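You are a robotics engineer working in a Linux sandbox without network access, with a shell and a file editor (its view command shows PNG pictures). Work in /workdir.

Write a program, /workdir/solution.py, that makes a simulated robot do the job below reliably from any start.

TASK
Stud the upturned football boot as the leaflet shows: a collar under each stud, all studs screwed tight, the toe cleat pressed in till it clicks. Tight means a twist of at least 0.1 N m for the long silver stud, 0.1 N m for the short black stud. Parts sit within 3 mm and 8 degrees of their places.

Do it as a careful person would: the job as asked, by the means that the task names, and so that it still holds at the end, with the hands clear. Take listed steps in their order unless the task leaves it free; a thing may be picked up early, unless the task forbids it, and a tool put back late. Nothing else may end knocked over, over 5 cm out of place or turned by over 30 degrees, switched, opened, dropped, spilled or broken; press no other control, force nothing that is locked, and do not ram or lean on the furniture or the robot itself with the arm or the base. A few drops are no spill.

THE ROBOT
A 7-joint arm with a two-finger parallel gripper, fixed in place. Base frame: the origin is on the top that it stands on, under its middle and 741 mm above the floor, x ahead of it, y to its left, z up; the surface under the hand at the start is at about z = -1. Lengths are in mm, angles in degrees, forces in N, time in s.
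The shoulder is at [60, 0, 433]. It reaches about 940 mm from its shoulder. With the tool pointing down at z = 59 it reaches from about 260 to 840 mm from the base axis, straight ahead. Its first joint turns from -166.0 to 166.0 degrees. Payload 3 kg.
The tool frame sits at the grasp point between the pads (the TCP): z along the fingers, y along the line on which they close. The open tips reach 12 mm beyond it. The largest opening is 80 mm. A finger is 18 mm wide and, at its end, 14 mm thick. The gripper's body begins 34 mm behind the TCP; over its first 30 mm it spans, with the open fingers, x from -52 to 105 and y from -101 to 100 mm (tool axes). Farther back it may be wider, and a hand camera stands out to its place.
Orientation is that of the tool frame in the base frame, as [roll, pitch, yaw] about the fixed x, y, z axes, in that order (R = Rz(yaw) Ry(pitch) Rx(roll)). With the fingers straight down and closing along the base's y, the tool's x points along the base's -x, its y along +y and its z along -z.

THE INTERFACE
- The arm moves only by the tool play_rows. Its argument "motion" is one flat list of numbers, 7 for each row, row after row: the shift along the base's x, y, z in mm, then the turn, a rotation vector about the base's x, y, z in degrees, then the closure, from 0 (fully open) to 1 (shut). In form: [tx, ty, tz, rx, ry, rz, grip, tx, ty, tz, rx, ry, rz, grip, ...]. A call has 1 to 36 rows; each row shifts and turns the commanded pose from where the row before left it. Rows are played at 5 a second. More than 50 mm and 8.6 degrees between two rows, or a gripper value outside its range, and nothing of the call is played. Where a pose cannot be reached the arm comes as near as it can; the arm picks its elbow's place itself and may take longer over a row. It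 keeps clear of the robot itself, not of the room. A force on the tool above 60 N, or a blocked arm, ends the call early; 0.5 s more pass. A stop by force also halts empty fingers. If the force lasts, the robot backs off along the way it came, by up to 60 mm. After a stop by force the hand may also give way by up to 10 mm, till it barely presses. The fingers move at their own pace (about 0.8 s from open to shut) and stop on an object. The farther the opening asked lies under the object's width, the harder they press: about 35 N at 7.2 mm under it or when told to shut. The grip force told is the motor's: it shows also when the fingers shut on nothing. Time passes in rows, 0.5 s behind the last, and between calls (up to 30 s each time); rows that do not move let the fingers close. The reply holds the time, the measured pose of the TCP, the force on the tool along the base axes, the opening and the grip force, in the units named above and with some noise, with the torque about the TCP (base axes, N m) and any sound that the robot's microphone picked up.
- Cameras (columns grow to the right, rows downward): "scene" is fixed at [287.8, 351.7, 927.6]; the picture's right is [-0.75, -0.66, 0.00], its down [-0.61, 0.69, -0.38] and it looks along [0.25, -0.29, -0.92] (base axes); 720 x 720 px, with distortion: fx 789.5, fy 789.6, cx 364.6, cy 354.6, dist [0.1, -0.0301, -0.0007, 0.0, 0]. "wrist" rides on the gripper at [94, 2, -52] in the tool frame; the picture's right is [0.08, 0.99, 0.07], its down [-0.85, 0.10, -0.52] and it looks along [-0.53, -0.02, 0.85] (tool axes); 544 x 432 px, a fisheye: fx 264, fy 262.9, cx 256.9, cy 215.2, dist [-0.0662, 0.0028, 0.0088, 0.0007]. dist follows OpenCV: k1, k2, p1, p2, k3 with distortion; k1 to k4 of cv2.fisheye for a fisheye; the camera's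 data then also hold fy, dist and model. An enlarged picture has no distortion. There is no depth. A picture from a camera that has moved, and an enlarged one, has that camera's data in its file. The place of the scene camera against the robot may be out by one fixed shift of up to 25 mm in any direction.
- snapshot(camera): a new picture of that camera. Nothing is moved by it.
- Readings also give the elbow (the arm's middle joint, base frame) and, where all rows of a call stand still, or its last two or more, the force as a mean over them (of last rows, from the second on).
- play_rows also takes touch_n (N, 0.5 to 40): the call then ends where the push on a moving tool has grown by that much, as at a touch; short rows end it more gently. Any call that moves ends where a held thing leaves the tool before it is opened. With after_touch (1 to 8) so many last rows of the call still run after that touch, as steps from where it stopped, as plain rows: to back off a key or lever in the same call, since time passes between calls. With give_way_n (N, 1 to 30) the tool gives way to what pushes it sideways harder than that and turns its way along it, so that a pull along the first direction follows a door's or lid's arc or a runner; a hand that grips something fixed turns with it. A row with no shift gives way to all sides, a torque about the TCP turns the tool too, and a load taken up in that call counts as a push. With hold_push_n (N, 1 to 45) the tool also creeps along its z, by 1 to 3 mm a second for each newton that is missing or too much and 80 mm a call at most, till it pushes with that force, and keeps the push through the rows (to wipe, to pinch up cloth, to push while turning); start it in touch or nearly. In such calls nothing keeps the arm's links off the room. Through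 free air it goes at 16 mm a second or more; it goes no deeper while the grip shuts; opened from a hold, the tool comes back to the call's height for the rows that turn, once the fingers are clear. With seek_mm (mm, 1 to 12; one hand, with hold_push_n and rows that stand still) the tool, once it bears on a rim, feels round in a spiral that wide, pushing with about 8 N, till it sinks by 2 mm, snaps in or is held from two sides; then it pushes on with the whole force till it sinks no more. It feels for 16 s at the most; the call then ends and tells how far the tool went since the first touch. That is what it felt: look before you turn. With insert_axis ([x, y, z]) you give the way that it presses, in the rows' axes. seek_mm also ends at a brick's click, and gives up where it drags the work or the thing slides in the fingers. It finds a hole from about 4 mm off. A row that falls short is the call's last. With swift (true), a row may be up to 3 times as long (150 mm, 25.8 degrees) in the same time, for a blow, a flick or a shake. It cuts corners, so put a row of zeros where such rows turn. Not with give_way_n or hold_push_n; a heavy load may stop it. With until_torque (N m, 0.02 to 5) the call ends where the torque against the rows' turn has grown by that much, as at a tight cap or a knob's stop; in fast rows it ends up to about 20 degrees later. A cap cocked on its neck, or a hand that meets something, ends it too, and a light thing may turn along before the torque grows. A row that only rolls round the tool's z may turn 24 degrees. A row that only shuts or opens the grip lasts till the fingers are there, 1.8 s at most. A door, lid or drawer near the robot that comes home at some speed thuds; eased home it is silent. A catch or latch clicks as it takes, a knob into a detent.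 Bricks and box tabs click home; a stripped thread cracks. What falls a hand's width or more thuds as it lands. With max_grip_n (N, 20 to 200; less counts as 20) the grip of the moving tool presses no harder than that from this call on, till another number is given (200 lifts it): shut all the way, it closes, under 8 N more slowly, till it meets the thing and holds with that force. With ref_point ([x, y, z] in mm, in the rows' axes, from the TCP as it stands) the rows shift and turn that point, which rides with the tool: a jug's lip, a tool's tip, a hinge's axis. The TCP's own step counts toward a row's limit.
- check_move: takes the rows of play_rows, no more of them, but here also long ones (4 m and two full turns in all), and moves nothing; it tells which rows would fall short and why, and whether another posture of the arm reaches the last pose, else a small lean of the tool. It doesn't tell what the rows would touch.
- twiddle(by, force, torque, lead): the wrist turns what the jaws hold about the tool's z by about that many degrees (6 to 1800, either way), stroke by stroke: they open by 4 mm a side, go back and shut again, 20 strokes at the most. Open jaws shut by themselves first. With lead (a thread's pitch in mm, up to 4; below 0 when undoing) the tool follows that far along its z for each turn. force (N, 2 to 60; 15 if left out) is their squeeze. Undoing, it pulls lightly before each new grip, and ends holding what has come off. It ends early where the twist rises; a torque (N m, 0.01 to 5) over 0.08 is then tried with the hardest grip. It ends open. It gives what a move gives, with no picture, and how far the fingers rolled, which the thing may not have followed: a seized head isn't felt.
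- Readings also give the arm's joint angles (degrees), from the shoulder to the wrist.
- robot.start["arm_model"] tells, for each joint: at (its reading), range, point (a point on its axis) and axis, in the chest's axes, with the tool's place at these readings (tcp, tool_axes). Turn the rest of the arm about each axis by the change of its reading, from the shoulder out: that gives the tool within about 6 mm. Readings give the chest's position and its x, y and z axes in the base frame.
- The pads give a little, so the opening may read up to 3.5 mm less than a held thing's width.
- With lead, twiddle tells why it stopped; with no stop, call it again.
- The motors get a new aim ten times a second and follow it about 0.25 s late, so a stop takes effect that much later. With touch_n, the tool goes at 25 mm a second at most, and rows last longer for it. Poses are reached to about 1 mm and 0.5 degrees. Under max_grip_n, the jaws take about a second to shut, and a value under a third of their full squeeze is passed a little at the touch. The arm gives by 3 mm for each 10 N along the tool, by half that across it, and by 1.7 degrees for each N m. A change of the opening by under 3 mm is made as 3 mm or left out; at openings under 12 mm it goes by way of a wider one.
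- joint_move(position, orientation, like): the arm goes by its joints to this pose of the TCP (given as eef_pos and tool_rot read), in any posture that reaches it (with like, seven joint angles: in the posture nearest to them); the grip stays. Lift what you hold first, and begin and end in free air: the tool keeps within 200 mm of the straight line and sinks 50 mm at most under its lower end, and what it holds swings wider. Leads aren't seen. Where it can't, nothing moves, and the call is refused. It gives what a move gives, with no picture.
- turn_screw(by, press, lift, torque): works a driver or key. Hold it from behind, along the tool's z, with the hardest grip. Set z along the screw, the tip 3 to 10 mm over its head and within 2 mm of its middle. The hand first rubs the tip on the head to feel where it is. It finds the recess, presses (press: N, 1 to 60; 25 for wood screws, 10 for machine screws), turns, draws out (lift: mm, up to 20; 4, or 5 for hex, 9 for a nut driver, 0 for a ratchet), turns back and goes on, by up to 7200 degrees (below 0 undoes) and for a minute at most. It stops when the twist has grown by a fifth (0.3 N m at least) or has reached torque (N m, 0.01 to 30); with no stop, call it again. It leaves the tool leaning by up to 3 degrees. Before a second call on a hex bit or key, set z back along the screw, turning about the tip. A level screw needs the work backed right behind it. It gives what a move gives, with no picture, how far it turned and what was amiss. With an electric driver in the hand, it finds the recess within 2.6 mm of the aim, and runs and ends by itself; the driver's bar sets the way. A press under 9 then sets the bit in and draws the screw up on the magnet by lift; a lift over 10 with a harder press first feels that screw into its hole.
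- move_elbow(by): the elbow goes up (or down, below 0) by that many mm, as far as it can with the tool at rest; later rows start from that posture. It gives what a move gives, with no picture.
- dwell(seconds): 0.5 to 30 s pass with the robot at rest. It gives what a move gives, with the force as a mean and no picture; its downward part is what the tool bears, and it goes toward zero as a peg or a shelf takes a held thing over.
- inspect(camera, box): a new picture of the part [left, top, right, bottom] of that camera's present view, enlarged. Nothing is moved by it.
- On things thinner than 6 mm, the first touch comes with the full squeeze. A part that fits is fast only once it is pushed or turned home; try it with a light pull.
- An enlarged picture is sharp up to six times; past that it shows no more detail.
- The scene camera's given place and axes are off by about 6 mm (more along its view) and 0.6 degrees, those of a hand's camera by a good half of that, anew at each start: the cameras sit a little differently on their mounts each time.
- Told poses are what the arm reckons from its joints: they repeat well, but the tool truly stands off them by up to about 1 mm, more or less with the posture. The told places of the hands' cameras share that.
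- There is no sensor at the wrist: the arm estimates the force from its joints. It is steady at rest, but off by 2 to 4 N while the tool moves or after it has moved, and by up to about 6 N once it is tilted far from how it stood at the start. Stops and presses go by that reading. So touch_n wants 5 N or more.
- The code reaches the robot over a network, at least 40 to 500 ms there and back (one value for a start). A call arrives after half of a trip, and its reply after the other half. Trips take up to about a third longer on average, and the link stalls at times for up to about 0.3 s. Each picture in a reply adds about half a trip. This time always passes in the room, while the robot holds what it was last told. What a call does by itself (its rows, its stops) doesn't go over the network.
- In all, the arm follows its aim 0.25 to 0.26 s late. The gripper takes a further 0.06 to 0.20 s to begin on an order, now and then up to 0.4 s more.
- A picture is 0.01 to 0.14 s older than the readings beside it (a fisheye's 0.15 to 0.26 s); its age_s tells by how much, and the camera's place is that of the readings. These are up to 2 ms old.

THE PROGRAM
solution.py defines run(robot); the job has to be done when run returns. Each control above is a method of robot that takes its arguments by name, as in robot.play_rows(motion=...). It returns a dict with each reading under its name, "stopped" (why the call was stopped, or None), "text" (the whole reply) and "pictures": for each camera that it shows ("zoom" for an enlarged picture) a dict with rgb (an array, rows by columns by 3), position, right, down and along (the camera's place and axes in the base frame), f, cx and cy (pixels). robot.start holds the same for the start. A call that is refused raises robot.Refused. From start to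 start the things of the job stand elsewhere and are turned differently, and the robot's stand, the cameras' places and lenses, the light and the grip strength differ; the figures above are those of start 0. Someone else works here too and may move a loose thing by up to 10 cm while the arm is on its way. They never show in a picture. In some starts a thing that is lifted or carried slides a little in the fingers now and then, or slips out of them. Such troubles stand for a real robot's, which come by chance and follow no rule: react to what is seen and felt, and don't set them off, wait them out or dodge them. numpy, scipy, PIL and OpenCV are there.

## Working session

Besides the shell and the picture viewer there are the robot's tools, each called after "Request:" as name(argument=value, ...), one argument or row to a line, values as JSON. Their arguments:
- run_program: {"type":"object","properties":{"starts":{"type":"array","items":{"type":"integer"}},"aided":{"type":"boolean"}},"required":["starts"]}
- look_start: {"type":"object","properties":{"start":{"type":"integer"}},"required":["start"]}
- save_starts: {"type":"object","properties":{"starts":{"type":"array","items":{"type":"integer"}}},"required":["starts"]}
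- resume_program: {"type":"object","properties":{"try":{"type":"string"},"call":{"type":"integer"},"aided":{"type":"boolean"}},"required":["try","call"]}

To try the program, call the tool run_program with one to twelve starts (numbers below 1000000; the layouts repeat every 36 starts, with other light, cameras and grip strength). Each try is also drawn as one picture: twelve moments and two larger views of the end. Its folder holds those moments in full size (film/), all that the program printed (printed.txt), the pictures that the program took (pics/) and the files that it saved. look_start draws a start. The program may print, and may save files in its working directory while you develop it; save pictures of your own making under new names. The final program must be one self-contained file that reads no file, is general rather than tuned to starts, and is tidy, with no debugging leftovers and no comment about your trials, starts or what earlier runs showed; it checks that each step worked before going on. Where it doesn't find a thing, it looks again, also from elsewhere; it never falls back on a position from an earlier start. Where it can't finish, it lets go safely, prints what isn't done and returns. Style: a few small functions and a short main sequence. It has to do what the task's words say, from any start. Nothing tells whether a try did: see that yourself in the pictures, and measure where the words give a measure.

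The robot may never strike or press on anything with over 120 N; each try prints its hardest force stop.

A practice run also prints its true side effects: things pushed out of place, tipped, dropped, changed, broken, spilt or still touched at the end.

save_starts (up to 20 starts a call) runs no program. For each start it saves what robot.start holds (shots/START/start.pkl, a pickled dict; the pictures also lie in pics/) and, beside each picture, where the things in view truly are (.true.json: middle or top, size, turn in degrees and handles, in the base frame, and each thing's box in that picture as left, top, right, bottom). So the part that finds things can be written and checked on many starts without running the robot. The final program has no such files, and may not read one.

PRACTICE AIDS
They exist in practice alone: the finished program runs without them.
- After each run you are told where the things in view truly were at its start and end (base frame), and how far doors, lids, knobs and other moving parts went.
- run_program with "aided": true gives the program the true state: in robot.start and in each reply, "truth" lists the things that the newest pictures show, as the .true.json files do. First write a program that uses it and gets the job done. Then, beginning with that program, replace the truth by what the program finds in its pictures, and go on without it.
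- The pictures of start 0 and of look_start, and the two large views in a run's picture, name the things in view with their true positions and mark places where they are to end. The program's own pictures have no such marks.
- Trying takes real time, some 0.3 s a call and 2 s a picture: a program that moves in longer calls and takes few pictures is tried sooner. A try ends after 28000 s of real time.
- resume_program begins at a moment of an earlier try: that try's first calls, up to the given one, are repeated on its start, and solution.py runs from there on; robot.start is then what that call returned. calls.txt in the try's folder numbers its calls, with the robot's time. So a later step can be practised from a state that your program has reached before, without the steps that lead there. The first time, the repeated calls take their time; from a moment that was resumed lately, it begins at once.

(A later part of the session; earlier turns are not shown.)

```bash
cd /workdir && cat src/50_room.py src/60_fetch.py
```

```text
# ---------------------------------------------------------------- room for the hand

def wires(corners, step):
    """Points along all the lines between some corners."""
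    return np.vstack([np.linspace(a, b, int(np.linalg.norm(b - a) / step) + 2)
                      for a, b in itertools.combinations(corners, 2)])


FINGER = np.array([(x, y, z) for x in (-9, 9) for y, z in ((0, TIP), (14, TIP), (0, -34), (28, -34))])
FINGER_SKIN = wires(FINGER, 5)
PALM = [np.r_[grid((-22, 22), (-102, 102), [-34]), grid((-32, 32), (-102, 102), (-55, -103))],
        grid((-52, -30), (-16, 16), (-75, -34)), grid((-25, 25), (-95, 0), (-158, -103))]


def both_fingers(points, gap):
    return [(points + [0, gap / 2, 0]) * [1, side, 1] for side in (1, -1)]


def body_skin(lens):
    """Points on the gripper's body and camera, and on the camera's line of sight to the fingers."""
    camera = lens.pos + grid((-17, 17), (-14, 14), (-30, 0)) @ lens.axes.T
    return np.vstack([wires(corners, 10) for corners in (*PALM, camera, np.outer([0.3, 1], lens.pos))])


def distance(obstacles, points):
    return min(outside(planes, points).min() for planes in obstacles)


def body_room(arm, hand, obstacles):
    links = np.r_[hand.world(np.outer([-150, -200, -250], UP)), np.linspace(wrist(hand), SHOULDER, 12)[:3]]
    return min(distance(obstacles, hand.world(arm.skin)), distance(obstacles, links) - 65)


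def finger_room(hand, gap, obstacles):
    return distance(obstacles, hand.world(both_fingers(FINGER_SKIN, gap)))


def in_reach(hand):
    """A first judgement of the joints' ranges; the last joint of a leaning hand is left to the arm's own check."""
    spin = 150 if hand.tilt > 160 else 175
    return all(43 < q[3] < 171 and q[5] > -30 and abs(q[6] + 45) < spin for q in map(posture, (hand, raised(hand, HOVER))))


# ---------------------------------------------------------------- choosing a grasp

GRIP_HEIGHT = {"collar": 3.8, "stud": 6.0, "cleat": 8.0}
PITCHES, PLAY, PUSH_GAP = range(-65, 91, 5), 8, 30
PAD = grid(np.arange(-7, 7.1, 0.5), [0], np.arange(3, TIP, 0.1))


def family(part):
    return part.kind.split()[-1]


def width(part, hand):
    """How wide a part is between the jaws."""
    return part.scale * np.ptp(SHAPES[part.kind].corners, axis=0)[np.abs(hand.R[:, 1] @ part.R).argmax()]


def slant(part, hand):
    """The pitch that the hand needs to hold this part upright."""
    axis = part.R[:, 2] @ hand.R
    return bearing([-axis[2], axis[0]])


def fit_to_place(part, hand):
    return -28 < slant(part, hand) < 48 and abs(part.R[:, 2] @ hand.R[:, 1]) < 0.5


def hand_on(part, R, side=0):
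    """The hand, with axes R, whose pads (or one side of them) take a part most surely, and how slight that hold is."""
    final, pad = fit_to_place(part, hand_at(part.p, R)), PAD[side * PAD[:, 0] >= 5.5 * abs(side)]
    contact = part.world((GRIP_HEIGHT[family(part)] - 2 * (not final)) * UP)
    corners = contact + (np.array([[[-9, 0, TIP]], [[9, 0, TIP]]]) - pad) @ R.T
    free = corners[..., 2] - foot(part)
    if final:
        free = np.minimum(free, part.local(corners)[..., 2] + 3 * (family(part) == "stud"))
    slight = 1 / (TIP - pad[:, 2]) + 2 / (9 - abs(pad[:, 0])) + 100 * np.maximum(0.8 - free.min(0), 0)
    return hand_at(contact - R @ pad[slight.argmin()], R), slight.min()


def grasp_headings(part, bench):
    """Headings at which the jaws may close on a part, each with a cost."""
    if part.kind == "cleat" and abs(part.R[2, 1]) < 0.3:
        return [(bearing(part.R[:, 1]) + side, 0) for side in (90, -90)]
    if 8 < part.tilt < 172:
        offs = (-8, 0, 8, 90) if abs(part.tilt - 90) < 12 else (-8, 0, 8)
        return [(bearing(part.R[:, 2]) + side + off, abs(off) / 20) for side, off in grid((0, 180), offs)]
    return [(bearing(bench.boot.R[:, 0]) + off, 0) for off in np.arange(0, 360, 7.5)]


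def angle_between(a, b):
    return np.degrees(np.arccos(np.clip((np.sum(a.R * b.R) - 1) / 2, -1, 1)))


def reluctance(arm, hand):
    """A cost for turning the hand, for joints near their ends, and for poses like those that have failed."""
    failures = sum(np.linalg.norm(hand.p - other.p) < 15 and angle_between(hand, other) < 25 for other in arm.failed)
    q = posture(hand)
    strain = max(0, 60 - q[3]) / 15 + max(0, -10 - q[5]) / 50 + max(0, abs(q[6] + 45) - 100) / 100
    return np.interp(angle_between(hand, arm.aim), [4, 8, 180], [0, 0.3, 0.45]) + strain + 1.5 * failures


def cheapest(arm, options, obstacles):
    """The pose, among (cost, pose, opening) options, that costs least once the room round it is counted in."""
    lowest, choice = np.inf, None
    for cost, hand, gap in sorted(((cost + reluctance(arm, hand), hand, gap) for cost, hand, gap in options),
                                  key=lambda option: option[0]):
        if cost < lowest and in_reach(hand) and finger_room(hand, gap, obstacles) > 0.3:
            room = body_room(arm, hand, obstacles)
            cost += max(0, 15 - room) / 15 + 0.4 * (finger_room(hand, gap + 6, obstacles) < 0.3)
            if room > 4 and cost < lowest and arm.reaches(hand):
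                lowest, choice = cost, hand
    return choice


def grasps(bench, part):
    """Hand poses that take a part, each with a cost; the dearest are those that call for a second grasp."""
    sides = (0, 1, -1) if 8 < part.tilt < 172 else [0]
    for (heading, cost), pitch, side in itertools.product(grasp_headings(part, bench), PITCHES, sides):
        if part.tilt > 8 or -30 < pitch < 60:
            hand, slight = hand_on(part, tool_axes(heading, pitch), side)
            askew = min(abs(slant(part, hand) - 10), 90)
            if not fit_to_place(part, hand):
                cost += 3 + np.interp(abs(slant(part, hand)), [90, 120, 150], [0, 1, 5]) * (family(part) == "collar")
            if slight < 5:
                yield cost + slight + askew / 300 + abs(pitch) / 150, hand, width(part, hand) + PLAY


def plan_grasp(arm, bench, part, options=None):
    """The best hand pose for taking a part, or None where there is no room."""
    return cheapest(arm, options or grasps(bench, part), bench.obstacles(part.middle))


# ---------------------------------------------------------------- fetching a part

def travel(arm, bench, goal):
    """Go to a pose by the lowest clear route; where room is scarce, feel the way down."""
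    furniture = bench.furniture()
    for height in range(195, 400, 30):
        if all(body_room(arm, hand, furniture[:-1]) > 20
               for hand in route(arm.aim, goal, height) if hand.p[2] > height - 1):
            break
    arm.go(goal, height, **({"touch_n": 9} if body_room(arm, goal, furniture) < 10 else {}))


def pusher(arm, bench, point, way, heading):
    """A hand that stands with both fingers beside a point, ready to push it along a way; None if there is no room."""
    across = unit(np.cross(UP, point - SHOULDER))
    options = [((abs(lean) + abs(pitch)) / 10, hand_at(point - 22 * way, turn(*lean * across) @ tool_axes(heading + side, pitch)), PUSH_GAP)
               for lean, pitch, side in grid((0, 9, 18), (0, 15, -15), (0, 180))]
    return cheapest(arm, options, bench.obstacles(point))


def push(arm, bench, hand, way, far):
    arm.gap = PUSH_GAP
    travel(arm, bench, raised(hand, 45))
    if arm.lower(hand) > 5:
        raise Trouble("the fingers do not get down to push")
    arm.follow([shifted(hand, (far + 13) * way)], step=3, touch_n=35)
    arm.follow([shifted(arm.aim, -8 * way)])
    bench.boot = shifted(bench.boot, far * way)
    relocate_boot(arm, bench)
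    relocate_board(arm, bench)


def boot_push(arm, bench, goal):
    """The next push on the edge of the sole that slides the boot toward a place, if there is one."""
    for x, y, facing, most in (0, 43.5, 97, 60), (0, -42.4, -100, 30), (125, 0, 13, 45), (-125.5, 0, 180, 45):
        edge = bench.boot.world([x, y, 0])
        way = unit(bench.boot.p - edge)
        far = min((goal - bench.boot.p) @ way, most)
        hand = far > 7 and pusher(arm, bench, edge, way, bearing(bench.boot.R[:, 0]) + facing)
        if hand:
            return hand, way, far
    return None


def board_push(arm, bench, shift):
    """The push on the cleat's block that shifts the whole board, if there is one."""
    edge = bench.board.world(SLOTS[-1] + [15, 0, 0]) + 2 * UP
    hand = pusher(arm, bench, edge, unit(shift), bearing(bench.board.R[:, 0]))
    return hand and (hand, unit(shift), np.linalg.norm(shift))


def make_room(arm, bench, part):
    """Slide the boot, or else the board, a little way so that the hand gets at a part; or else do with less room."""
    options = list(grasps(bench, part))
    places = bench.home.p + grid((-40, -20, 0, 15), (-70, -55, -42, -28, 0, 25, 42), [0]) @ bench.home.R.T
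    shifts = sorted(places - bench.boot.p, key=lambda shift: np.abs(shift @ bench.boot.R) @ [2, 1, 0])
    pull = bench.home.p + 36 * bench.home.R @ unit(SLOTS[-1] * [1, 1, 0]) - bench.board.p
    for shift in [*shifts, pull]:
        with_board = shift is pull or bench.board_follows
        moved, along = bench.moved(shift, with_board), shift * with_board * bench.carries(part)
        if (np.linalg.norm(shift) > 10 and moved.boot_has_room()
                and plan_grasp(arm, moved, shifted(part, along), [(c, shifted(hand, along), gap) for c, hand, gap in options])):
            plan = (boot_push(arm, bench, moved.boot.p) if shift is not pull
                    else board_push(arm, bench, shift) or boot_push(arm, bench, bench.home.p))
            if plan:
                note('make_room', shift @ bench.boot.R, with_board)
                return push(arm, bench, *plan)
    if bench.leeway:
        bench.forget(part.middle)
        raise Trouble(f"there is no room to take the {part.kind}")
    note('make_room leeway')
    bench.leeway = 6.0


def hovering(hand):
    """The pose over a grasp from which the camera sees the part."""
    heading, pitch = attitude(hand)
    return hand_at(hand.p + HOVER * UP, tool_axes(heading, pitch if pitch > -28 else 0))


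def look_closely(arm, bench, part, reach=12):
    bench.forget(part.middle)
    view = arm.look(part.middle, 33 + reach)
    kinds = ("silver stud", "black stud") if family(part) == "stud" else [part.kind]
    seen = best(examine(view, bench, kind, part.middle, reach) for kind in kinds)
    note('seen', seen, bench.boot.local(seen.middle)); show(arm, 'seen', view, [seen], half=24)
    if seen.score > 0.48:
        bench.enter(seen)
        if seen.kind == part.kind:
            return seen
    raise Trouble(f"the {part.kind} is not where it was")


def approach(arm, bench, part):
    """Come over a part and look at it closely; gives the part as seen and the hand that takes it, if any."""
    hand = plan_grasp(arm, bench, part)
    for _ in range(4):
        if hand is None:
            return part, None
        note('plan', part, 'heading', wrap(attitude(hand)[0] - bearing(bench.boot.R[:, 0])), 'pitch', attitude(hand)[1], 'slant', slant(part, hand), 'room', body_room(arm, hand, bench.obstacles(part.middle)))
        arm.gap = width(part, hand) + PLAY
        with arm.attempt(hand):
            travel(arm, bench, hovering(hand))
            part = look_closely(arm, bench, part)
        planned, hand = hand, plan_grasp(arm, bench, part)
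        if hand and angle_between(hand, planned) < 16 and np.linalg.norm(hand.p - planned.p) < 10:
            break
    return part, hand


def check_hold(arm):
    if not -5 < arm.opening - arm.span < 2:
        raise Trouble(f"the {arm.load.kind} is not held properly")


def let_go(arm):
    """Open the jaws and draw back; gives the part as it was left."""
    part, arm.load = arm.held, None
    arm.jaws(arm.span + PLAY)
    arm.lift(HOVER)
    arm.aim = arm.hand
    return part


def take(arm, bench, part, hand):
    with arm.attempt(hand):
        arm.span = width(part, hand)
        arm.gap = arm.span + PLAY
        if angle_between(hand, arm.aim) > 16:
            travel(arm, bench, raised(hand, HOVER))
        arm.follow([raised(hand, 22)])
        if arm.lower(hand) > 2.5:
            raise Trouble(f"the fingers do not get down round the {part.kind}")
        arm.jaws(0, 35 if part.kind == "cleat" else 20)
        arm.holds(part)
        try:
            check_hold(arm)
        except Trouble:
            let_go(arm)
            raise
        bench.forget(part.middle)
        arm.lift(HOVER)
        check_hold(arm)


def layings(arm, bench):
    """Hand poses that lay the held part on the sole, each with a cost.

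    A collar should come down the right way up; another part on its side, its head to the open side of the boot.
    """
    spot = bench.boot.world(LEDGE)
    side = bearing(bench.boot.R[:, 0]) - 90 - 15 * np.sign(bench.boot.local(SHOULDER)[0])
    for heading, pitch in grid(range(0, 360, 15), PITCHES):
        R = tool_axes(side + heading, pitch)
        part = replace(arm.load, R=R @ arm.load.R)
        part = shifted(part, spot - part.middle)
        hand = arm.bringing(part.p, R)
        lowest = min(foot(part, True), hand.world(FINGER)[:, 2].min() - 0.5)
        if family(part) == "collar":
            cost = np.interp(part.tilt, [0, 45, 60, 66, 120, 180], [0, 0.5, 1.5, 9, 9, 4])
        else:
            cost = abs(part.tilt - 90) / 60 + abs(wrap(bearing(part.R[:, 2]) - side)) / 30
        yield cost + abs(pitch) / 100, raised(hand, spot[2] - lowest), arm.span + PLAY


def set_down(arm, bench):
    """Lay the held part on the sole, where the hand can come at it from the side, and see how it lies."""
    hand = cheapest(arm, layings(arm, bench), bench.obstacles(bench.boot.world(WAIST)))
    if hand is None:
        raise Trouble("there is no room on the sole")
    note('set_down', 'heading', wrap(attitude(hand)[0] - bearing(bench.boot.R[:, 0])), 'pitch', attitude(hand)[1], 'slant', slant(arm.held, arm.hand))
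    arm.failed.append(hand)
    travel(arm, bench, raised(hand, 25))
    arm.lower(hand, 10)
    part = let_go(arm)
    for spin in (45, -45, 135):
        travel(arm, bench, above(part.middle + 60 * UP, 0, spin))
        with contextlib.suppress(Trouble):
            return look_closely(arm, bench, raised(part, bench.boot.p[2] + 6 - part.middle[2]), 22)
    raise Trouble(f"the {part.kind} has not stayed on the sole")


def choose(arm, bench, kind):
    """The part of a kind to take next: one on the sole, or else a well-seen one that the hand gets at."""
    if not any(part.kind == kind for part in bench.loose):
        survey(arm, bench)
    parts = sorted((part for part in bench.loose if part.kind == kind), key=lambda part: -part.score)
    if not parts:
        raise Trouble(f"no {kind} is to be seen")
    parts = [part for part in parts if part.middle[2] > bench.boot.p[2]] or parts
    return next((part for part in parts if plan_grasp(arm, bench, part)), parts[0])


def fetch(arm, bench, kind):
    """Get a part of this kind into the fingers in such a way that it can be fitted."""
    for _ in range(7):
        part, hand = approach(arm, bench, choose(arm, bench, kind))
        if hand is None:
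            make_room(arm, bench, part)
            continue
        take(arm, bench, part, hand)
        if fit_to_place(part, hand):
            return
        set_down(arm, bench)
    raise Trouble(f"no good hold on the {kind} is found")
```

```bash
cd /workdir && cat src/70_fit.py src/80_main.py src/20_shapes.py; cat dev/hook.py dev/lg.sh
```

```text
# ---------------------------------------------------------------- fitting a part

def hand_screens(arm):
    return [planes_of(arm.hand.world(finger)) for finger in both_fingers(FINGER, arm.opening)]


def plan_placing(arm, bench, place):
    """The heading at which to put the held part in its place."""
    pitch, obstacles = slant(arm.held, arm.hand), bench.obstacles(place.p)
    stand = bench.boot.world(WAIST) + (place.p[2] - foot(place, True)) * UP
    options = []
    first = bearing(place.R[:, 0]) + 90 * (abs(arm.load.R[1, 0]) > 0.7)
    for heading in first + np.arange(0, 360, 180 if place.kind == "cleat" else 15):
        swings = (0, START_TURN / 2, START_TURN) if family(place) == "stud" else [0]
        hands = [arm.bringing(stand, tool_axes(heading, max(0, pitch))),
                 *(arm.bringing(place.p, tool_axes(heading - swing, pitch)) for swing in swings)]
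        faults = sum(not in_reach(hand) or body_room(arm, hand, obstacles) < 5
                     or finger_room(raised(hand, 2), arm.span + PLAY, obstacles) < 0.5 for hand in hands)
        options.append((10 * faults + reluctance(arm, hands[1]), heading, hands))
    for cost, heading, hands in sorted(options):
        if arm.reaches(hands[1], *hands):
            note('placing', wrap(heading - bearing(bench.boot.R[:, 0])), pitch, cost)
            return heading
    raise Trouble(f"the arm cannot bring the {place.kind} to its place")


def locate(view, guess, reach, screens):
    """Find an upright thing near a guess, at the height of the guess."""
    fits = match(view, rolled(guess), reach, 0.3, screens)[:2]
    return best(refine(view, fit, freedom([1, 1, 0], [0, 0, 3]), 0.12, screens) for fit in [guess, *fits])


def apart(view, a, b):
    """The distance between two things across the line of sight."""
    return np.linalg.norm(np.cross(a.p - b.p, unit(a.p - view.pos)))


def gauge(arm, bench, R):
    """Touch the held part down on the sole, and see there just how it sits in the fingers."""
    spot = bench.boot.world(WAIST)
    hand = arm.bringing(spot - foot(replace(arm.load, p=np.zeros(3), R=R @ arm.load.R), True) * UP, R)
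    travel(arm, bench, raised(hand, 22))
    check_hold(arm)
    if abs(arm.lower(hand, 8)) > 7:
        raise Trouble("the sole is not felt where it should be")
    arm.follow([], rest=2)
    view, held, screens = arm.look(arm.held.middle, 25), arm.held, hand_screens(arm)
    loose = freedom([2, 2, 0], [0.5, 3, 4], tool_axes(bearing(R[:, 0])))
    fits = []
    for lean in range(-30, 31, 6):
        guess = rest_on(view, replace(held, R=turn(*lean * R[:, 1]) @ held.R), spot[2], True)
        fit = refine(view, match(view, rolled(guess), 9, 0.3, screens)[0], loose, 0.15, screens)
        surprise = min(abs(slant(fit, hand) - slant(held, hand)), 99 if family(fit) == "stud" else fit.tilt)
        fits.append(replace(rest_on(view, fit, spot[2], True), score=fit.score - surprise / 150))
    part = rest_on(view, refine(view, best(fits), loose / 2, 0.1, screens), spot[2], True)
    note('gauge', part, 'in hand', arm.hand.local(part.p), 'was', arm.load.p, 'slant', slant(part, arm.hand), slant(arm.held, arm.hand)); show(arm, 'held', view, [part], screens)
    if part.score < 0.35:
        raise Trouble(f"the {part.kind} cannot be made out in the fingers")
    arm.holds(part)


def sight(arm, bench, place, R):
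    """Hover behind a place and find its exact middle."""
    kind = {"collar": "insert", "stud": "blue collar", "cleat": "holes"}[family(place)]
    mark = replace(raised(place, bench.boot.p[2] - place.p[2]), kind=kind)
    hover = arm.bringing(mark.p + 34 * R[:, 2] / R[2, 2], R)
    arm.follow([raised(arm.aim, 40), raised(hover, 10), raised(hover, 10), hover], step=25, rest=3)
    view, screens = arm.look((mark.middle + arm.held.middle) / 2, 42), hand_screens(arm)
    seen = locate(view, mark, 12, screens + [planes_of(arm.held.world(SHAPES[place.kind].corners))])
    held = locate(view, arm.held, 7, screens)
    slid = apart(view, held, arm.held)
    note('sight', seen, bench.boot.R.T @ (seen.p - mark.p), 'slid', slid, held.score); show(arm, 'site', view, [seen, held], screens, half=30)
    if seen.score < 0.4 or slid > 1.2:
        raise Trouble(f"the {place.kind} and its place are not seen where they should be")
    bench.boot = shifted(bench.boot, seen.p - mark.p)
    return seen.p


def home_in(arm, hand):
    """Ease down to a pose until the readings agree with it; the joints stick a little."""
    arm.follow([raised(hand, 3)], step=8)
    for height in (1, 0, 1, 0, 1, 0):
        arm.follow([raised(hand, height)])
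        if np.hypot(*(arm.hand.p - hand.p)[:2]) < 0.35:
            break


def thread_catches(arm):
    """Give the held stud a first turn under a light push, and try with a light pull whether it stays."""
    pushed = arm.hand.p[2] - 2
    arm.play([[0, 0, -1, 0, 0, 0]] * 2 + [[0, 0, 0, 0, 0, -START_TURN / 9]] * 9 + [[0] * 6] * 2,
             ref_point=(arm.held.p - arm.hand.p).tolist())
    level = arm.hand.p[2]
    arm.play([[0, 0, (level + 1.5 - pushed) / 3, 0, 0, 0]] * 3 + [[0] * 6] * 2)
    arm.aim = arm.hand
    note('catch', level - pushed, arm.hand.p[2] - level)
    return arm.hand.p[2] - level < 0.45


def offer(arm, bench, place):
    """Lower the held part until it has entered its place."""
    heading = plan_placing(arm, bench, place)
    rim = place.scale * {"collar": INSERT, "stud": COLLAR + SHANK, "cleat": PIN}[family(place)]
    with arm.attempt(arm.bringing(place.p, tool_axes(heading, slant(arm.held, arm.hand)))):
        looking = tool_axes(heading, max(0, slant(arm.held, arm.hand)))
        gauge(arm, bench, looking)
        middle = sight(arm, bench, place, looking)
        R = tool_axes(heading, slant(arm.held, arm.hand))
        arm.follow([arm.bringing(middle + 32 * UP, R)], step=20)
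        for offset in (0, 0.8, -0.8):
            spot = middle + turn(0, 0, heading) @ [offset, 0, 0]
            home_in(arm, arm.bringing(spot + (rim + 1.4) * UP, R))
            check_hold(arm)
            before = (arm.held.p - middle) @ turn(0, 0, heading)
            arm.touch_down(arm.bringing(spot - 2 * UP, R))
            note('offer', place.kind, offset, 'before', before, 'after', (arm.held.p - middle) @ turn(0, 0, heading), 'sunk', rim - (arm.held.p - middle)[2])
            check_hold(arm)
            if thread_catches(arm) if family(place) == "stud" else arm.held.p[2] - middle[2] < rim - 3:
                return
        raise Trouble(f"the {place.kind} does not go in")


def misplacement(arm, bench, place):
    """How far from its place a part is seen to be; a stud is measured from its collar."""
    view, screens = arm.look(place.middle, 32), hand_screens(arm)
    if family(place) == "stud":
        collar = replace(place, kind="blue collar", p=place.world(-COLLAR * UP))
        shift = locate(view, collar, 6, screens + [planes_of(place.world(SHAPES[place.kind].corners))]).p - collar.p
        place, bench.boot = shifted(place, shift), shifted(bench.boot, shift)
    part = locate(view, place, 8, screens + below(place.p[2]))
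    note('misplacement', part, apart(view, part, place)); show(arm, 'done', view, [part], screens + below(place.p[2]))
    return apart(view, part, place) if part.score > 0.45 else np.inf


def check_flat(arm, bench, place):
    if misplacement(arm, bench, place) > 2.5:
        raise Trouble(f"the {place.kind} does not lie flat")


def screw_in(arm, bench, place):
    """Turn a stud stroke by stroke until it is down and has twice in a row withstood the torque."""
    for spin in (0, 0, 0, 0, 60, -60):
        hand = above(place.p + (TIP + 3.2) * UP, 0, spin)
        arm.gap = 16 * place.scale + PLAY
        arm.go(raised(hand, 20), 0)
        arm.lower(hand)
        arm.jaws(0)
        if arm.opening < 8:
            break
        tight = arm.twiddle(950) and arm.twiddle(60)
        arm.gap = 16 * place.scale + PLAY
        arm.lift(HOVER)
        if tight and misplacement(arm, bench, place) < 1.3:
            return
    raise Trouble(f"the {place.kind} does not come tight")


def press_in(arm, bench, place):
    """Press on the cleat with shut fingers until it has clicked and is felt to be down."""
    hand = above(place.world(12 * UP) + TIP * UP)
    for force in (25, 35, 45):
        arm.gap = 0
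        arm.go(raised(hand, 20), 0)
        if arm.lower(hand, 5) < -3:
            break
        arm.follow([], rest=12, hold_push_n=force)
        arm.aim, height = arm.hand, arm.hand.p[2] - hand.p[2]
        arm.lift(HOVER)
        arm.aim = arm.hand
        note('pressed', height, arm.sounds)
        if abs(height) < 2 and ("snap" in arm.sounds or "click" in arm.sounds):
            return
    raise Trouble("the cleat does not click")


# ---------------------------------------------------------------- the job

def recover(arm, bench, regrasp):
    """After a failed try, see where the boot stands and whether the part is still held."""
    if arm.load and arm.opening < 3:
        arm.load, bench.loose = None, []
    relocate_boot(arm, bench)
    if arm.load and regrasp:
        set_down(arm, bench)


def persist(step, tries, arm, bench):
    """Try a step for the part that is due until it works."""
    for attempt in range(tries):
        try:
            note('=====', step.__name__, *STEPS[bench.done], attempt)
            if attempt:
                recover(arm, bench, regrasp=attempt % 3 == 0)
            return step(arm, bench, seat(bench.boot, *STEPS[bench.done]))
        except Trouble as trouble:
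            note('TROUBLE', trouble)
            last = trouble
    raise last


def fit_part(arm, bench, place):
    if arm.load is None:
        fetch(arm, bench, place.kind)
    offer(arm, bench, seat(bench.boot, *STEPS[bench.done]))
    let_go(arm)
    persist({"collar": check_flat, "stud": screw_in, "cleat": press_in}[family(place)], 2, arm, bench)


def clear_away(arm, bench):
    """Put down what is still held, slide the boot back if it is far from its place, and take the hand away."""
    with contextlib.suppress(Trouble):
        if arm.load and arm.opening > 3:
            set_down(arm, bench)
    for _ in range(5):
        with contextlib.suppress(Trouble):
            plan = np.linalg.norm(bench.boot.p - bench.home.p) > 40 and boot_push(arm, bench, bench.home.p)
            if not plan:
                return travel(arm, bench, above(bench.boot.p + 200 * UP))
            push(arm, bench, *plan)


def run(robot):
    arm, bench = Arm(robot), None
    try:
        bench = find_bench(arm, calibrate(arm, find_boot(arm)))
        note(bench.board, bench.leaflet)
        while bench.done < len(STEPS):
            persist(fit_part, 10, arm, bench)
            bench.done, bench.leeway = bench.done + 1, 0
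            keep('state%02d_%d' % (bench.done, arm.robot.n), dict(bench.__dict__, mount=arm.mount, aim=arm.aim, gap=arm.gap))
    except (Trouble, robot.Refused) as trouble:
        left = collections.Counter(kind for kind, _ in STEPS[bench.done if bench else 0:])
        print(f"Not fitted: {', '.join(f'{count} x {kind}' for kind, count in left.items())} ({trouble}).")
    if bench:
        clear_away(arm, bench)


# ---------------------------------------------------------------- the things of the job

def stud_shape(*crown, inner):
    return Shape([lathe((8.55, 0), (8.55, 8.4), sides=6), lathe((7.2, 8.4), *crown),
                  lathe((2.4, -SHANK), (2.4, 0), sides=16)], [(ring(*crown[-1]), 1)], inner=inner)


def cleat_shape():
    corner = [(0.6, 0), (1.7, 0.8), (2, 2), (2, 10), (1.7, 11.2), (0.6, 12)]
    body = np.vstack([lathe(*corner, sides=12, x=x, y=y) for x, y in grid((-10.6, 10.6), (-4.1, 4.1))])
    return Shape([body, *(lathe((1.2, -PIN), (2.1, 2 - PIN), (2.1, 0), sides=16, x=x) for x in (-7, 7))])


# The boot's frame lies in the sole, x toward the toe.  A part's frame lies in the face that it sits on.
SHANK, PIN, INSERT, COLLAR = 7.0, 8.0, 5.8, 8.1
TABLE, BOARD, PLATE, RACK = -124, -112, -104, -98.5
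HEEL = [(-90, 20, 0), (-90, -20, 0)]
FOREFOOT = [(26, 29.3, 0), (76, 26.7, 0), (26, -26.7, 0), (76, -29.3, 0)]
TOE, WAIST, LEDGE = (112.2, -4, 0), (-30, -8, 0), (-32, -15, 0)
SOLE = np.array([(x, y, 0) for x, y in [
    (-133, 0), (-130, 14), (-122, 27), (-111, 35), (-100, 37.5), (-15, 41), (25, 47.3), (50, 49), (75, 47),
    (100, 37.4), (120, 21.7), (130, 8), (133.5, -7), (130, -22), (120, -33), (100, -45), (80, -50.5), (62, -51.6),
    (40, -49.8), (20, -44.7), (-6, -37), (-20, -34.7), (-75, -39), (-100, -39.3), (-112, -36), (-122, -28),
    (-130, -16)]])
TRAYS = [grid((-280, 280), (-130, 130), (TABLE, BOARD)), grid((163, 253), (-68, 68), (BOARD, RACK)),
         grid((-225, -195), (-107, -63), (BOARD, RACK))]
SLOTS = np.r_[grid((185, 231), (-46, 0, 46), [RACK]), [(-210, -85, RACK)]]
SHAPES = {
    "board": Shape(TRAYS, step=4),
    "leaflet": Shape([], [(np.array([(-210, 0, 2), (210, 0, 2), (210, 72, 126), (-210, 72, 126)]), 1)], step=4),
    "boot": Shape([lathe((4.5, 0), (4.5, INSERT), sides=10, x=x, y=y) for x, y, _ in HEEL + FOREFOOT],
                  [(SOLE, 1)] + [(ring(2.5, 0, 8, TOE[0], TOE[1] + y), 1) for y in (-7, 7)], step=2.5),
    "insert": Shape([lathe((4.5, 0), (4.5, INSERT))], [(ring(2.6, INSERT - 0.5), 1)]),
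    "holes": Shape([], [(ring(2.5, 0, x=x), 1) for x in (-7, 7)]),
    "blue collar": Shape([lathe((11.3, 0), (11.3, 3.8), (8.9, COLLAR))], [(ring(5.1, COLLAR), 1), (ring(5.1, 0), -1)]),
    "silver stud": stud_shape((6.2, 13), (4.1, 16.1), inner=0.8),
    "black stud": stud_shape((5.7, 10.5), (4, 11.9), inner=0.25),
    "cleat": cleat_shape(),
}
SHAPES["orange collar"] = SHAPES["blue collar"]
STEPS = [(kind, site) for kind, sites in [("blue collar", HEEL), ("silver stud", HEEL), ("orange collar", FOREFOOT),
                                          ("black stud", FOREFOOT), ("cleat", [TOE])] for site in sites]


def seat(boot, kind, site):
    """A thing in its place on the boot."""
    return Thing(kind, boot.world(site + COLLAR * ("stud" in kind) * UP), turn(0, 0, 90) @ boot.R, boot.scale)


def landmarks(boot):
    return [seat(boot, "insert", site) for site in HEEL + FOREFOOT] + [seat(boot, "holes", TOE)]


# ---- development hooks
import pickle, time, traceback
np.set_printoptions(precision=2, suppress=True, linewidth=200)
def _fmt(a):
    if isinstance(a, Thing): return f"<{a.kind} {np.round(a.p,2)} yaw {bearing(a.R[:,0]):.1f} tilt {a.tilt:.1f} s {a.scale:.4f} sc {a.score:.2f}>"
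    if isinstance(a, float): return f"{a:.2f}"
    if isinstance(a, (list,tuple)): return '['+', '.join(_fmt(b) for b in a)+']'
    return str(a)
def note(*a):
    with open('log.txt','a') as f: print(*map(_fmt,a),file=f)
def keep(name,obj):
    def plain(o):
        if isinstance(o,(Thing,View)): return dict(o.__dict__)
        if isinstance(o,(list,tuple)): return [plain(x) for x in o]
        if isinstance(o,dict): return {k:plain(x) for k,x in o.items()}
        return o
    pickle.dump(plain(obj),open(name+'.pkl','wb'))
def show(arm,tag,view,things,screens=(),half=18,px=240):
    p=view.patch(things[0].middle,half,2*half/px); im=(255*(np.nan_to_num(p.rgb)/255)**(1/1.5)).astype('u1')[:px,:px,::-1].copy()
    for t in things:
        for u in t.edges(p,screens)[1]: cv2.circle(im,tuple(int(a) for a in (u*4).round()),3,(0,255,0),-1,cv2.LINE_AA,2)
    cv2.imwrite(f'f{arm.robot.n:04d}_{tag}.png',im); keep(f'f{arm.robot.n:04d}_{tag}',dict(view=replace(view,rgb=cv2.imencode('.jpg',view.rgb,[1,97])[1]),things=things,screens=list(screens),hand=arm.hand,load=arm.load))
class Spy:
    def __init__(s,r): s.r=r; s.start=r.start; s.Refused=r.Refused; s.n=0; s.truth=None
    def __getattr__(s,name):
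        def call(**k):
            s.n+=1; L=getattr(s.r,name)(**k)
            if L.get('truth'): s.truth=L['truth']
            extra=[l.split('; the commanded')[0] for l in L['text'].split('\n') if not l.startswith(('joints allow','time','eef','tool_rot','mean force','wrist_','opening','finger_f','joint an','elbow','chest'))]
            o={a:b for a,b in k.items() if a!='motion'}
            if 'eef_pos' in L: note(f"  #{s.n} {name[:4]}{len(k.get('motion',[]))//7}",o or '','t',L['time'],*[str(L[q]).replace(' ','') for q in('eef_pos','tool_rot')],'F',str(L['wrist_force']).replace(' ',''),'Tz',L['wrist_torque'][2],'o',L['opening'],'q',str([round(q) for q in L['joint angles']]).replace(' ',''),*extra)
            else: note(f"  #{s.n}",name,*(extra if name=='check_move' else []))
            return L
        return call
_run=run
def run(robot):
    t0=time.time()
    try: _run(Spy(robot))
    except Exception: note(traceback.format_exc()); raise
    finally: note('real',time.time()-t0,'cpu',time.process_time())
#!/bin/bash
# lg.sh rundir from to
sed -n "/#$2 /,/#$3 /p" /workdir/runs/$1/log.txt | grep -v -E '(inspect|snapshot)$' | sed "s/ Tz.* o / o /; s/ q \[[^]]*\]//; s/: the force on the tool changed.*//; s/ t [0-9.]* / /; s/stops so far[^N]*N//; s/ s [01]\.[0-9]*//; s/'//g" | cut -c1-${4:-190}
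```

```bash
cd /workdir && cat src/40_bench.py src/30_find.py
```

```text
# ---------------------------------------------------------------- the bench and its loose parts

ROBOT_FOOT = [grid((-170, 152), (-120, 220), (0, 100)), lathe((95, 100), (85, 520), sides=12, x=SHOULDER[0])]
LEAFLET = np.array([(x, y, z) for x in (-210, 210) for y, z in ((0, 0), (0, 3), (151, 265), (193, 0))])
WALL = grid((-1500, 1500), (170, 900), (0, 1500))
TINTS = {"blue collar": (-0.2, 0.5, -0.4), "orange collar": (0.72, -0.6, -0.5), "black stud": (0.1, -0.05, -0.9),
         "silver stud": (0.12, -0.05, -0.2), "cleat": (0, 0, 0.1)}


@dataclass
class Bench:
    """What is known of the things on the table."""
    boot: Thing
    board: Thing
    leaflet: Thing
    white: np.ndarray
    home: Thing
    loose: tuple = ()
    done: int = 0
    surveys: int = 0
    leeway: float = 0.0
    board_follows: bool = False

    def on_boot(self):
        return landmarks(self.boot)[:6] + [seat(self.boot, *step) for step in STEPS[:self.done]]

    def forget(self, point):
        self.loose = [part for part in self.loose if np.linalg.norm(part.middle - point) > 12]

    def enter(self, part):
        self.forget(part.middle)
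        self.loose.append(part)

    def carries(self, part):
        return self.board.local(part.middle)[2] > BOARD

    def boot_has_room(self):
        """Whether the stand is on the board and clear of loose parts, and the board clear of the leaflet."""
        return (all(outside(self.floors()[4][0], part.p) > 14 for part in self.loose)
                and np.all(np.abs(self.board.local(self.boot.p)[:2] + [15, 0]) < [38, 65])
                and self.leaflet.local(self.board.world(TRAYS[0] * [0.75, 1, 1]))[:, 1].max() < -2)

    def floors(self):
        """Solids that a part may lie on, from the table up, each with the height of its top."""
        solids = [self.board.world(grid((-2000, 2000), (-2000, 2000), (2 * TABLE, TABLE))),
                  *map(self.board.world, TRAYS), self.boot.world(grid((-136, 136), (-65, 65), (BOARD, PLATE))),
                  self.boot.world(np.r_[SOLE, SOLE + PLATE * UP])]
        return [(planes_of(solid), solid[:, 2].max()) for solid in solids]

    def furniture(self):
        solids = [*ROBOT_FOOT, self.leaflet.world(LEAFLET), self.leaflet.world(WALL)]
        return [planes for planes, _ in self.floors()] + list(map(planes_of, solids))

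    def obstacles(self, apart_from):
        """Solids to keep clear of, less the leeway: they are drawn generously, and a loose part may be brushed."""
        parts = [part for part in (*self.loose, *self.on_boot()) if np.hypot(*(part.middle - apart_from)[:2]) > 11]
        return ([planes + [0, 0, 0, self.leeway / 3] for planes in self.furniture()]
                + [np.c_[FACETS, self.leeway - (part.world(SHAPES[part.kind].corners) @ FACETS.T).max(0)] for part in parts])

    def moved(self, shift, with_board):
        """The bench as it would be with the boot shifted."""
        along = shift * with_board
        return replace(self, boot=shifted(self.boot, shift), board=shifted(self.board, along),
                       loose=[shifted(part, along * self.carries(part)) for part in self.loose])


FACETS = np.r_[ring(1, 0, 12), [UP]]
CORE = ring(8, 4, 12)


def ground(floors, points):
    """The height of the highest floor under each point."""
    return np.max([np.where(outside(planes, points * [1, 1, 0] + (top - 1) * UP) < 0, top, -np.inf)
                   for planes, top in floors], axis=0)


def stances(kind, at_slot):
    """The ways in which a part may lie or lean; only a slot holds a stud or the cleat upright."""
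    if "collar" in kind:
        ways = [(0, 0), (180, 0), *grid((25, 52, 128), range(0, 360, 30))]
    else:
        ways = [*grid((58, 90), range(0, 360, 15)),
                *grid([0 if at_slot else 180], range(0, 60 if "stud" in kind else 180, 15))]
    return [turn(0, 0, yaw) @ turn(*tilt * axis) for tilt, yaw in ways for axis in np.eye(3)[:1 + (kind == "cleat")]]


def rolled(part):
    """A stud turned about its axis in all the ways that look different."""
    return [replace(part, R=part.R @ turn(0, 0, roll)) for roll in range(0, 60 if "stud" in part.kind else 1, 15)]


def foot(part, whole=False):
    """The height of a part's lowest point; shank and pins count only for the whole."""
    corners = SHAPES[part.kind].corners
    return part.world(corners[whole | (corners[:, 2] >= 0)])[:, 2].min()


def rest_on(view, part, level, whole=False):
    """Move a part along the line of sight until it rests on a level."""
    middle = view.at_height(part.middle, part.middle[2] + level - foot(part, whole))
    return replace(part, p=part.p + middle - part.middle)


def below(level):
    return [np.array([[0, 0, 1, -level]])]


def plausible(bench, part, level):
    """Whether a fit rests on this level and is not a thing that belongs to the boot."""
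    floors, fixed = bench.floors(), bench.on_boot()[6 * ("collar" in part.kind):]
    return (abs(ground(floors, part.middle + ring(4, 0, 8)) - level).min() < 1
            and distance([planes for planes, top in floors if top > level] or below(level), part.world(CORE)) > -1
            and all(np.linalg.norm(part.middle - other.middle) > 14 for other in fixed))


def examine(view, bench, kind, spot, reach):
    """The best fit of a part of this kind that rests near a spot."""
    mm = np.linalg.norm(spot - view.pos) / 1000
    at_slot = np.linalg.norm(bench.board.local(spot) - SLOTS, axis=1).min() < 24
    fits = []
    for level in set(ground(bench.floors(), spot + ring(12, 0, 8))):
        guesses = [rest_on(view, Thing(kind, spot - 4 * R[:, 2], R, bench.boot.scale), level)
                   for R in stances(kind, at_slot)]
        guesses = sum(map(rolled, match(view, guesses, reach, 0.25 + mm, below(level))[:16]), [])
        for part in match(view, guesses, reach, 0.25 + mm, below(level))[:6]:
            lean = 0 if part.tilt % 179 < 2 else 6
            part = rest_on(view, refine(view, part, freedom([2, 2, 0], [lean, lean, 8]), mm, below(level)), level)
            fits.append(replace(part, score=(part.score - 0.005 * lean) * (1 if plausible(bench, part, level) else 0.3)))
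    return best(fits)


def tint(rgb, white):
    """Redness, blueness and lightness against a reference colour."""
    return np.log((rgb + 10.0) / (white + 10.0)) @ np.array([[1, 0, 0], [-1, -1, 0.4], [0, 1, 0]])


def blobs(view, middle):
    """Spots of about a part's size that stand out in hue or lightness, each with its colour."""
    rgb = view.patch(middle, 200, 1, from_above=True).rgb
    difference = np.nan_to_num(tint(rgb, cv2.medianBlur(np.nan_to_num(rgb).astype(np.uint8), 45)))
    contrast = np.linalg.norm(difference, axis=2)
    strength = ndimage.gaussian_filter(contrast, 5) - ndimage.gaussian_filter(contrast, 12)
    peaks = (strength == ndimage.maximum_filter(strength, 11)) & (strength > 0.018)
    for v, u in np.argwhere(peaks & ndimage.minimum_filter(rgb[..., 0] >= 0, 21, mode="constant")):
        near = np.s_[v - 8:v + 9, u - 8:u + 9]
        yield middle + [u - 200, 200 - v, 0], np.median(rgb[near][contrast[near] >= np.median(contrast[near])], axis=0)


def parts_in(view, bench, middle):
    """The loose parts that a picture shows round a point."""
    floors, furniture = bench.floors(), bench.furniture()
    for point, rgb in blobs(view, middle):
        spots = np.array([view.at_height(point, top + 5) for _, top in floors])
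        spot = spots[ground(floors, spots) > spots[:, 2] - 6][-1]
        if (any(hidden_by(planes, spot[None] + 8 * UP, view.pos)[0] for planes in furniture)
                or any(np.linalg.norm(spot - part.p) < 16 for part in bench.on_boot()[6:])):
            continue
        kinds = [kind for kind in TINTS if np.linalg.norm(tint(rgb, bench.white) - TINTS[kind]) < min(0.3 + 0.12 * bench.surveys, 0.7)]
        if kinds:
            yield best(examine(view, bench, kind, spot, 8) for kind in kinds)


def find_board(view, board):
    turned = [replace(board, R=turn(0, 0, yaw) @ board.R) for yaw in range(-10, 11, 2)]
    return refine(view, match(view, turned, 80, 2.5)[0], freedom([3, 3, 0], [0, 0, 1]), 1.2)


def find_leaflet(view, board):
    guesses = [Thing("leaflet", board.world([0, 0, TABLE]) + board.R @ [x, y, 0], turn(0, 0, yaw) @ board.R, 1.0)
               for x, y, yaw in grid(range(-120, 121, 6), range(135, 220, 5), range(-8, 9, 2))]
    patch = view.patch(board.world([0, 200, TABLE]), 420, 3)
    field = patch.edge_field(1.2, 0.1)
    leaflet = max(guesses, key=lambda guess: agreement(field, *guess.edges(patch)[1:]))
    return refine(view, leaflet, freedom([3, 3, 0], [0, 0, 1]), 1.0)


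def find_bench(arm, boot):
    arm.go(lookout(boot.world([30, 130, BOARD])), 330)
    view = arm.look()
    board = find_board(view, replace(boot, kind="board"))
    white = np.median(sample(view.rgb, view.project(boot.world(SOLE * 0.5))[None])[0], axis=0)
    return Bench(boot, board, find_leaflet(view, board), white, boot)


def relocate_boot(arm, bench):
    for height, spin, reach in (130, 45, 40), (220, -45, 120), (220, 135, 160):
        travel(arm, bench, above(bench.boot.p + height * UP, 0, spin))
        seen = track_boot(arm.look(), bench.boot, reach, range(-reach // 3, reach // 3, 3))
        note('relocate', seen, bench.boot.local(seen.p))
        if seen.score > 0.5:
            bench.boot = refine(arm.look(seen.p, 160), seen, freedom([3, 3, 0], [0, 0, 2]), 0.5)
            return
    raise Trouble("the boot is nowhere to be seen")


def relocate_board(arm, bench):
    """Find the board anew; the parts that lie on it have gone along with it."""
    travel(arm, bench, lookout(bench.boot.world([30, 130, BOARD])))
    old, new = bench.board, find_board(arm.look(), replace(bench.board, p=bench.boot.p))
    note('board', new, old.local(new.p))
    if new.score > 0.35 and np.abs(new.world(TRAYS[0]) - old.world(TRAYS[0])).max() > 4:
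        bench.board, bench.board_follows = new, np.linalg.norm(new.p - old.p) > 10
        bench.loose = [replace(part, p=new.world(old.local(part.p)), R=new.R @ old.R.T @ part.R)
                       if bench.carries(part) else part for part in bench.loose]


def lookout(point, spin=45):
    """A pose from which the camera looks steeply down on a point."""
    radius = np.hypot(*(point - SHOULDER)[:2])
    lean = np.interp(radius, [550, 720], [25, 0]) * (spin == 45)
    return from_polar(bearing(point - SHOULDER), np.clip(radius + 2 * lean, 330, 780), 330, 0, lean, spin)


def survey(arm, bench):
    """Look over the table, first where the parts are laid out, until all that are still needed are seen."""
    needed = collections.Counter(kind for kind, _ in STEPS[bench.done:])
    seen, spin = [], (45, 45, 135, -45)[bench.surveys % 4]
    bench.surveys += 1
    for i, (x, y) in enumerate([(30, 130), (210, 0), (-230, 100), (-280, -40), (0, -140), (0, 0), (300, -180), (330, 100),
                                (-450, 100), (-450, -180), (-150, -330), (150, -330), (480, -40)]):
        spot = bench.board.world([x, y, BOARD])
        travel(arm, bench, lookout(spot, spin))
        seen += [part for part in parts_in(arm.look(spot, 175), bench, spot) if part.score > 0.45]
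        bench.loose = []
        for part in sorted(seen, key=lambda part: part.score):
            bench.enter(part)
        if i >= 3 and not needed - collections.Counter(part.kind for part in bench.loose):
            break
    note('survey', *(f"{p.kind} {p.score:.2f} t{p.tilt:.0f} {p.middle.round()};" for p in bench.loose)); keep('bench%d' % arm.robot.n, dict(bench.__dict__, mount=arm.mount))


# ---------------------------------------------------------------- finding the boot

def spot_boot(view):
    """Search a whole picture for the sole."""
    middle = np.array([400.0, 0, -TABLE])
    patch = view.patch(middle, 560, 3, from_above=True)
    field = patch.edge_field(1.2, 0.1)
    boot = best(slide(patch, field, Thing("boot", middle, turn(0, 0, yaw), scale))
                for yaw, scale in grid(range(0, 360, 4), (0.91, 0.96, 1.01, 1.06, 1.11)))
    return best(refine(view, replace(boot, p=view.at_height(boot.p, -TABLE * scale), scale=scale),
                       freedom([5, 5, 0], [0, 0, 3]), 1.2) for scale in np.arange(0.88, 1.13, 0.015))


def find_boot(arm):
    for azimuth in (None, 10, 55, -35, 90, -80):
        if azimuth is not None:
            arm.go(from_polar(azimuth, 470, 420, 0, 0, 45), 420)
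        boot = spot_boot(arm.look())
        if boot.score > 0.52:
            return boot
    raise Trouble("the boot is nowhere to be seen")


def track_boot(view, boot, reach, turns=(0,)):
    boot = match(view, [replace(boot, R=turn(0, 0, yaw) @ boot.R) for yaw in turns], reach, 2)[0]
    return refine(view, boot, freedom([3, 3, 0], [0, 0, 2]), 0.8)


def adjust(boot, sightings, height_doubt):
    """Solve for the camera's mount and the boot's pose and scale from sightings of the landmarks."""
    def changed(x):
        return replace(boot, p=boot.p + x[6:9], R=turn(0, 0, x[9]) @ boot.R, scale=boot.scale + x[10] / 100)

    def misses(x):
        marks = landmarks(changed(x))
        miss = np.ravel([(remount(view, x[:6]).project(marks[i].p) - uv) / view.focal
                         * np.linalg.norm(marks[i].p - view.pos) / 0.2 for view, i, uv in sightings])
        return np.r_[miss / (1 + miss ** 2) ** 0.25, x / [4, 4, 5, 0.5, 0.5, 0.5, 30, 30, height_doubt, 10, 3]]

    x = least_squares(misses, np.zeros(11)).x
    return x[:6], changed(x)


def above(point, lean=0, spin=45):
    return from_polar(bearing(point - SHOULDER), np.hypot(*(point - SHOULDER)[:2]), point[2], 0, lean, spin)


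def feel_sole(arm, boot):
    arm.gap = 16
    arm.go(above(boot.world(WAIST) + 25 * UP), boot.p[2] + 50)
    if not arm.touch_down(raised(arm.aim, -25), 0.8):
        raise Trouble("the sole is not where it seemed to be")
    return arm.hand.p[2] - TIP


def calibrate(arm, guess):
    """View the sole from many sides and touch it, to learn how the camera sits and just where the boot stands."""
    boot, sightings = guess, []
    for x, height, lean, spin in [(0, 190, 0, 45), (0, 130, 0, -45), (60, 50, 0, -135), (60, 50, 0, -45),
                                  (-70, 50, 0, -45), (0, 90, 25, 45), (0, 100, -15, 45), (-70, 50, 0, 135),
                                  (60, 50, 0, 135), (60, 50, 0, 45)]:
        arm.go(above(boot.world([x, -10, height]), lean, spin), 0 if sightings else 340)
        view = arm.look(boot.world([x, 0, 0]), 75 if x else 160)
        for i, mark in enumerate(landmarks(boot if x else track_boot(view, boot, 30))):
            mark = refine(view, match(view, [mark], 6, 0.35)[0], freedom([1, 1, 0], [0, 0, 0]), 0.2)
            if mark.score > 0.45 and np.abs(view.project(mark.p) / len(view.rgb) - 0.5).max() < 0.45:
                sightings.append((remount(view, -arm.mount), i, view.project(mark.p)))
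        arm.mount, boot = adjust(guess, sightings, 10)
    note('calib', len(sightings), arm.mount, boot)
    if len(sightings) < 20:
        raise Trouble("the inserts cannot be made out")
    arm.mount, boot = adjust(raised(boot, feel_sole(arm, boot) - boot.p[2]), sightings, 0.02)
    note('calib', len(sightings), arm.mount, boot)
    return boot
```

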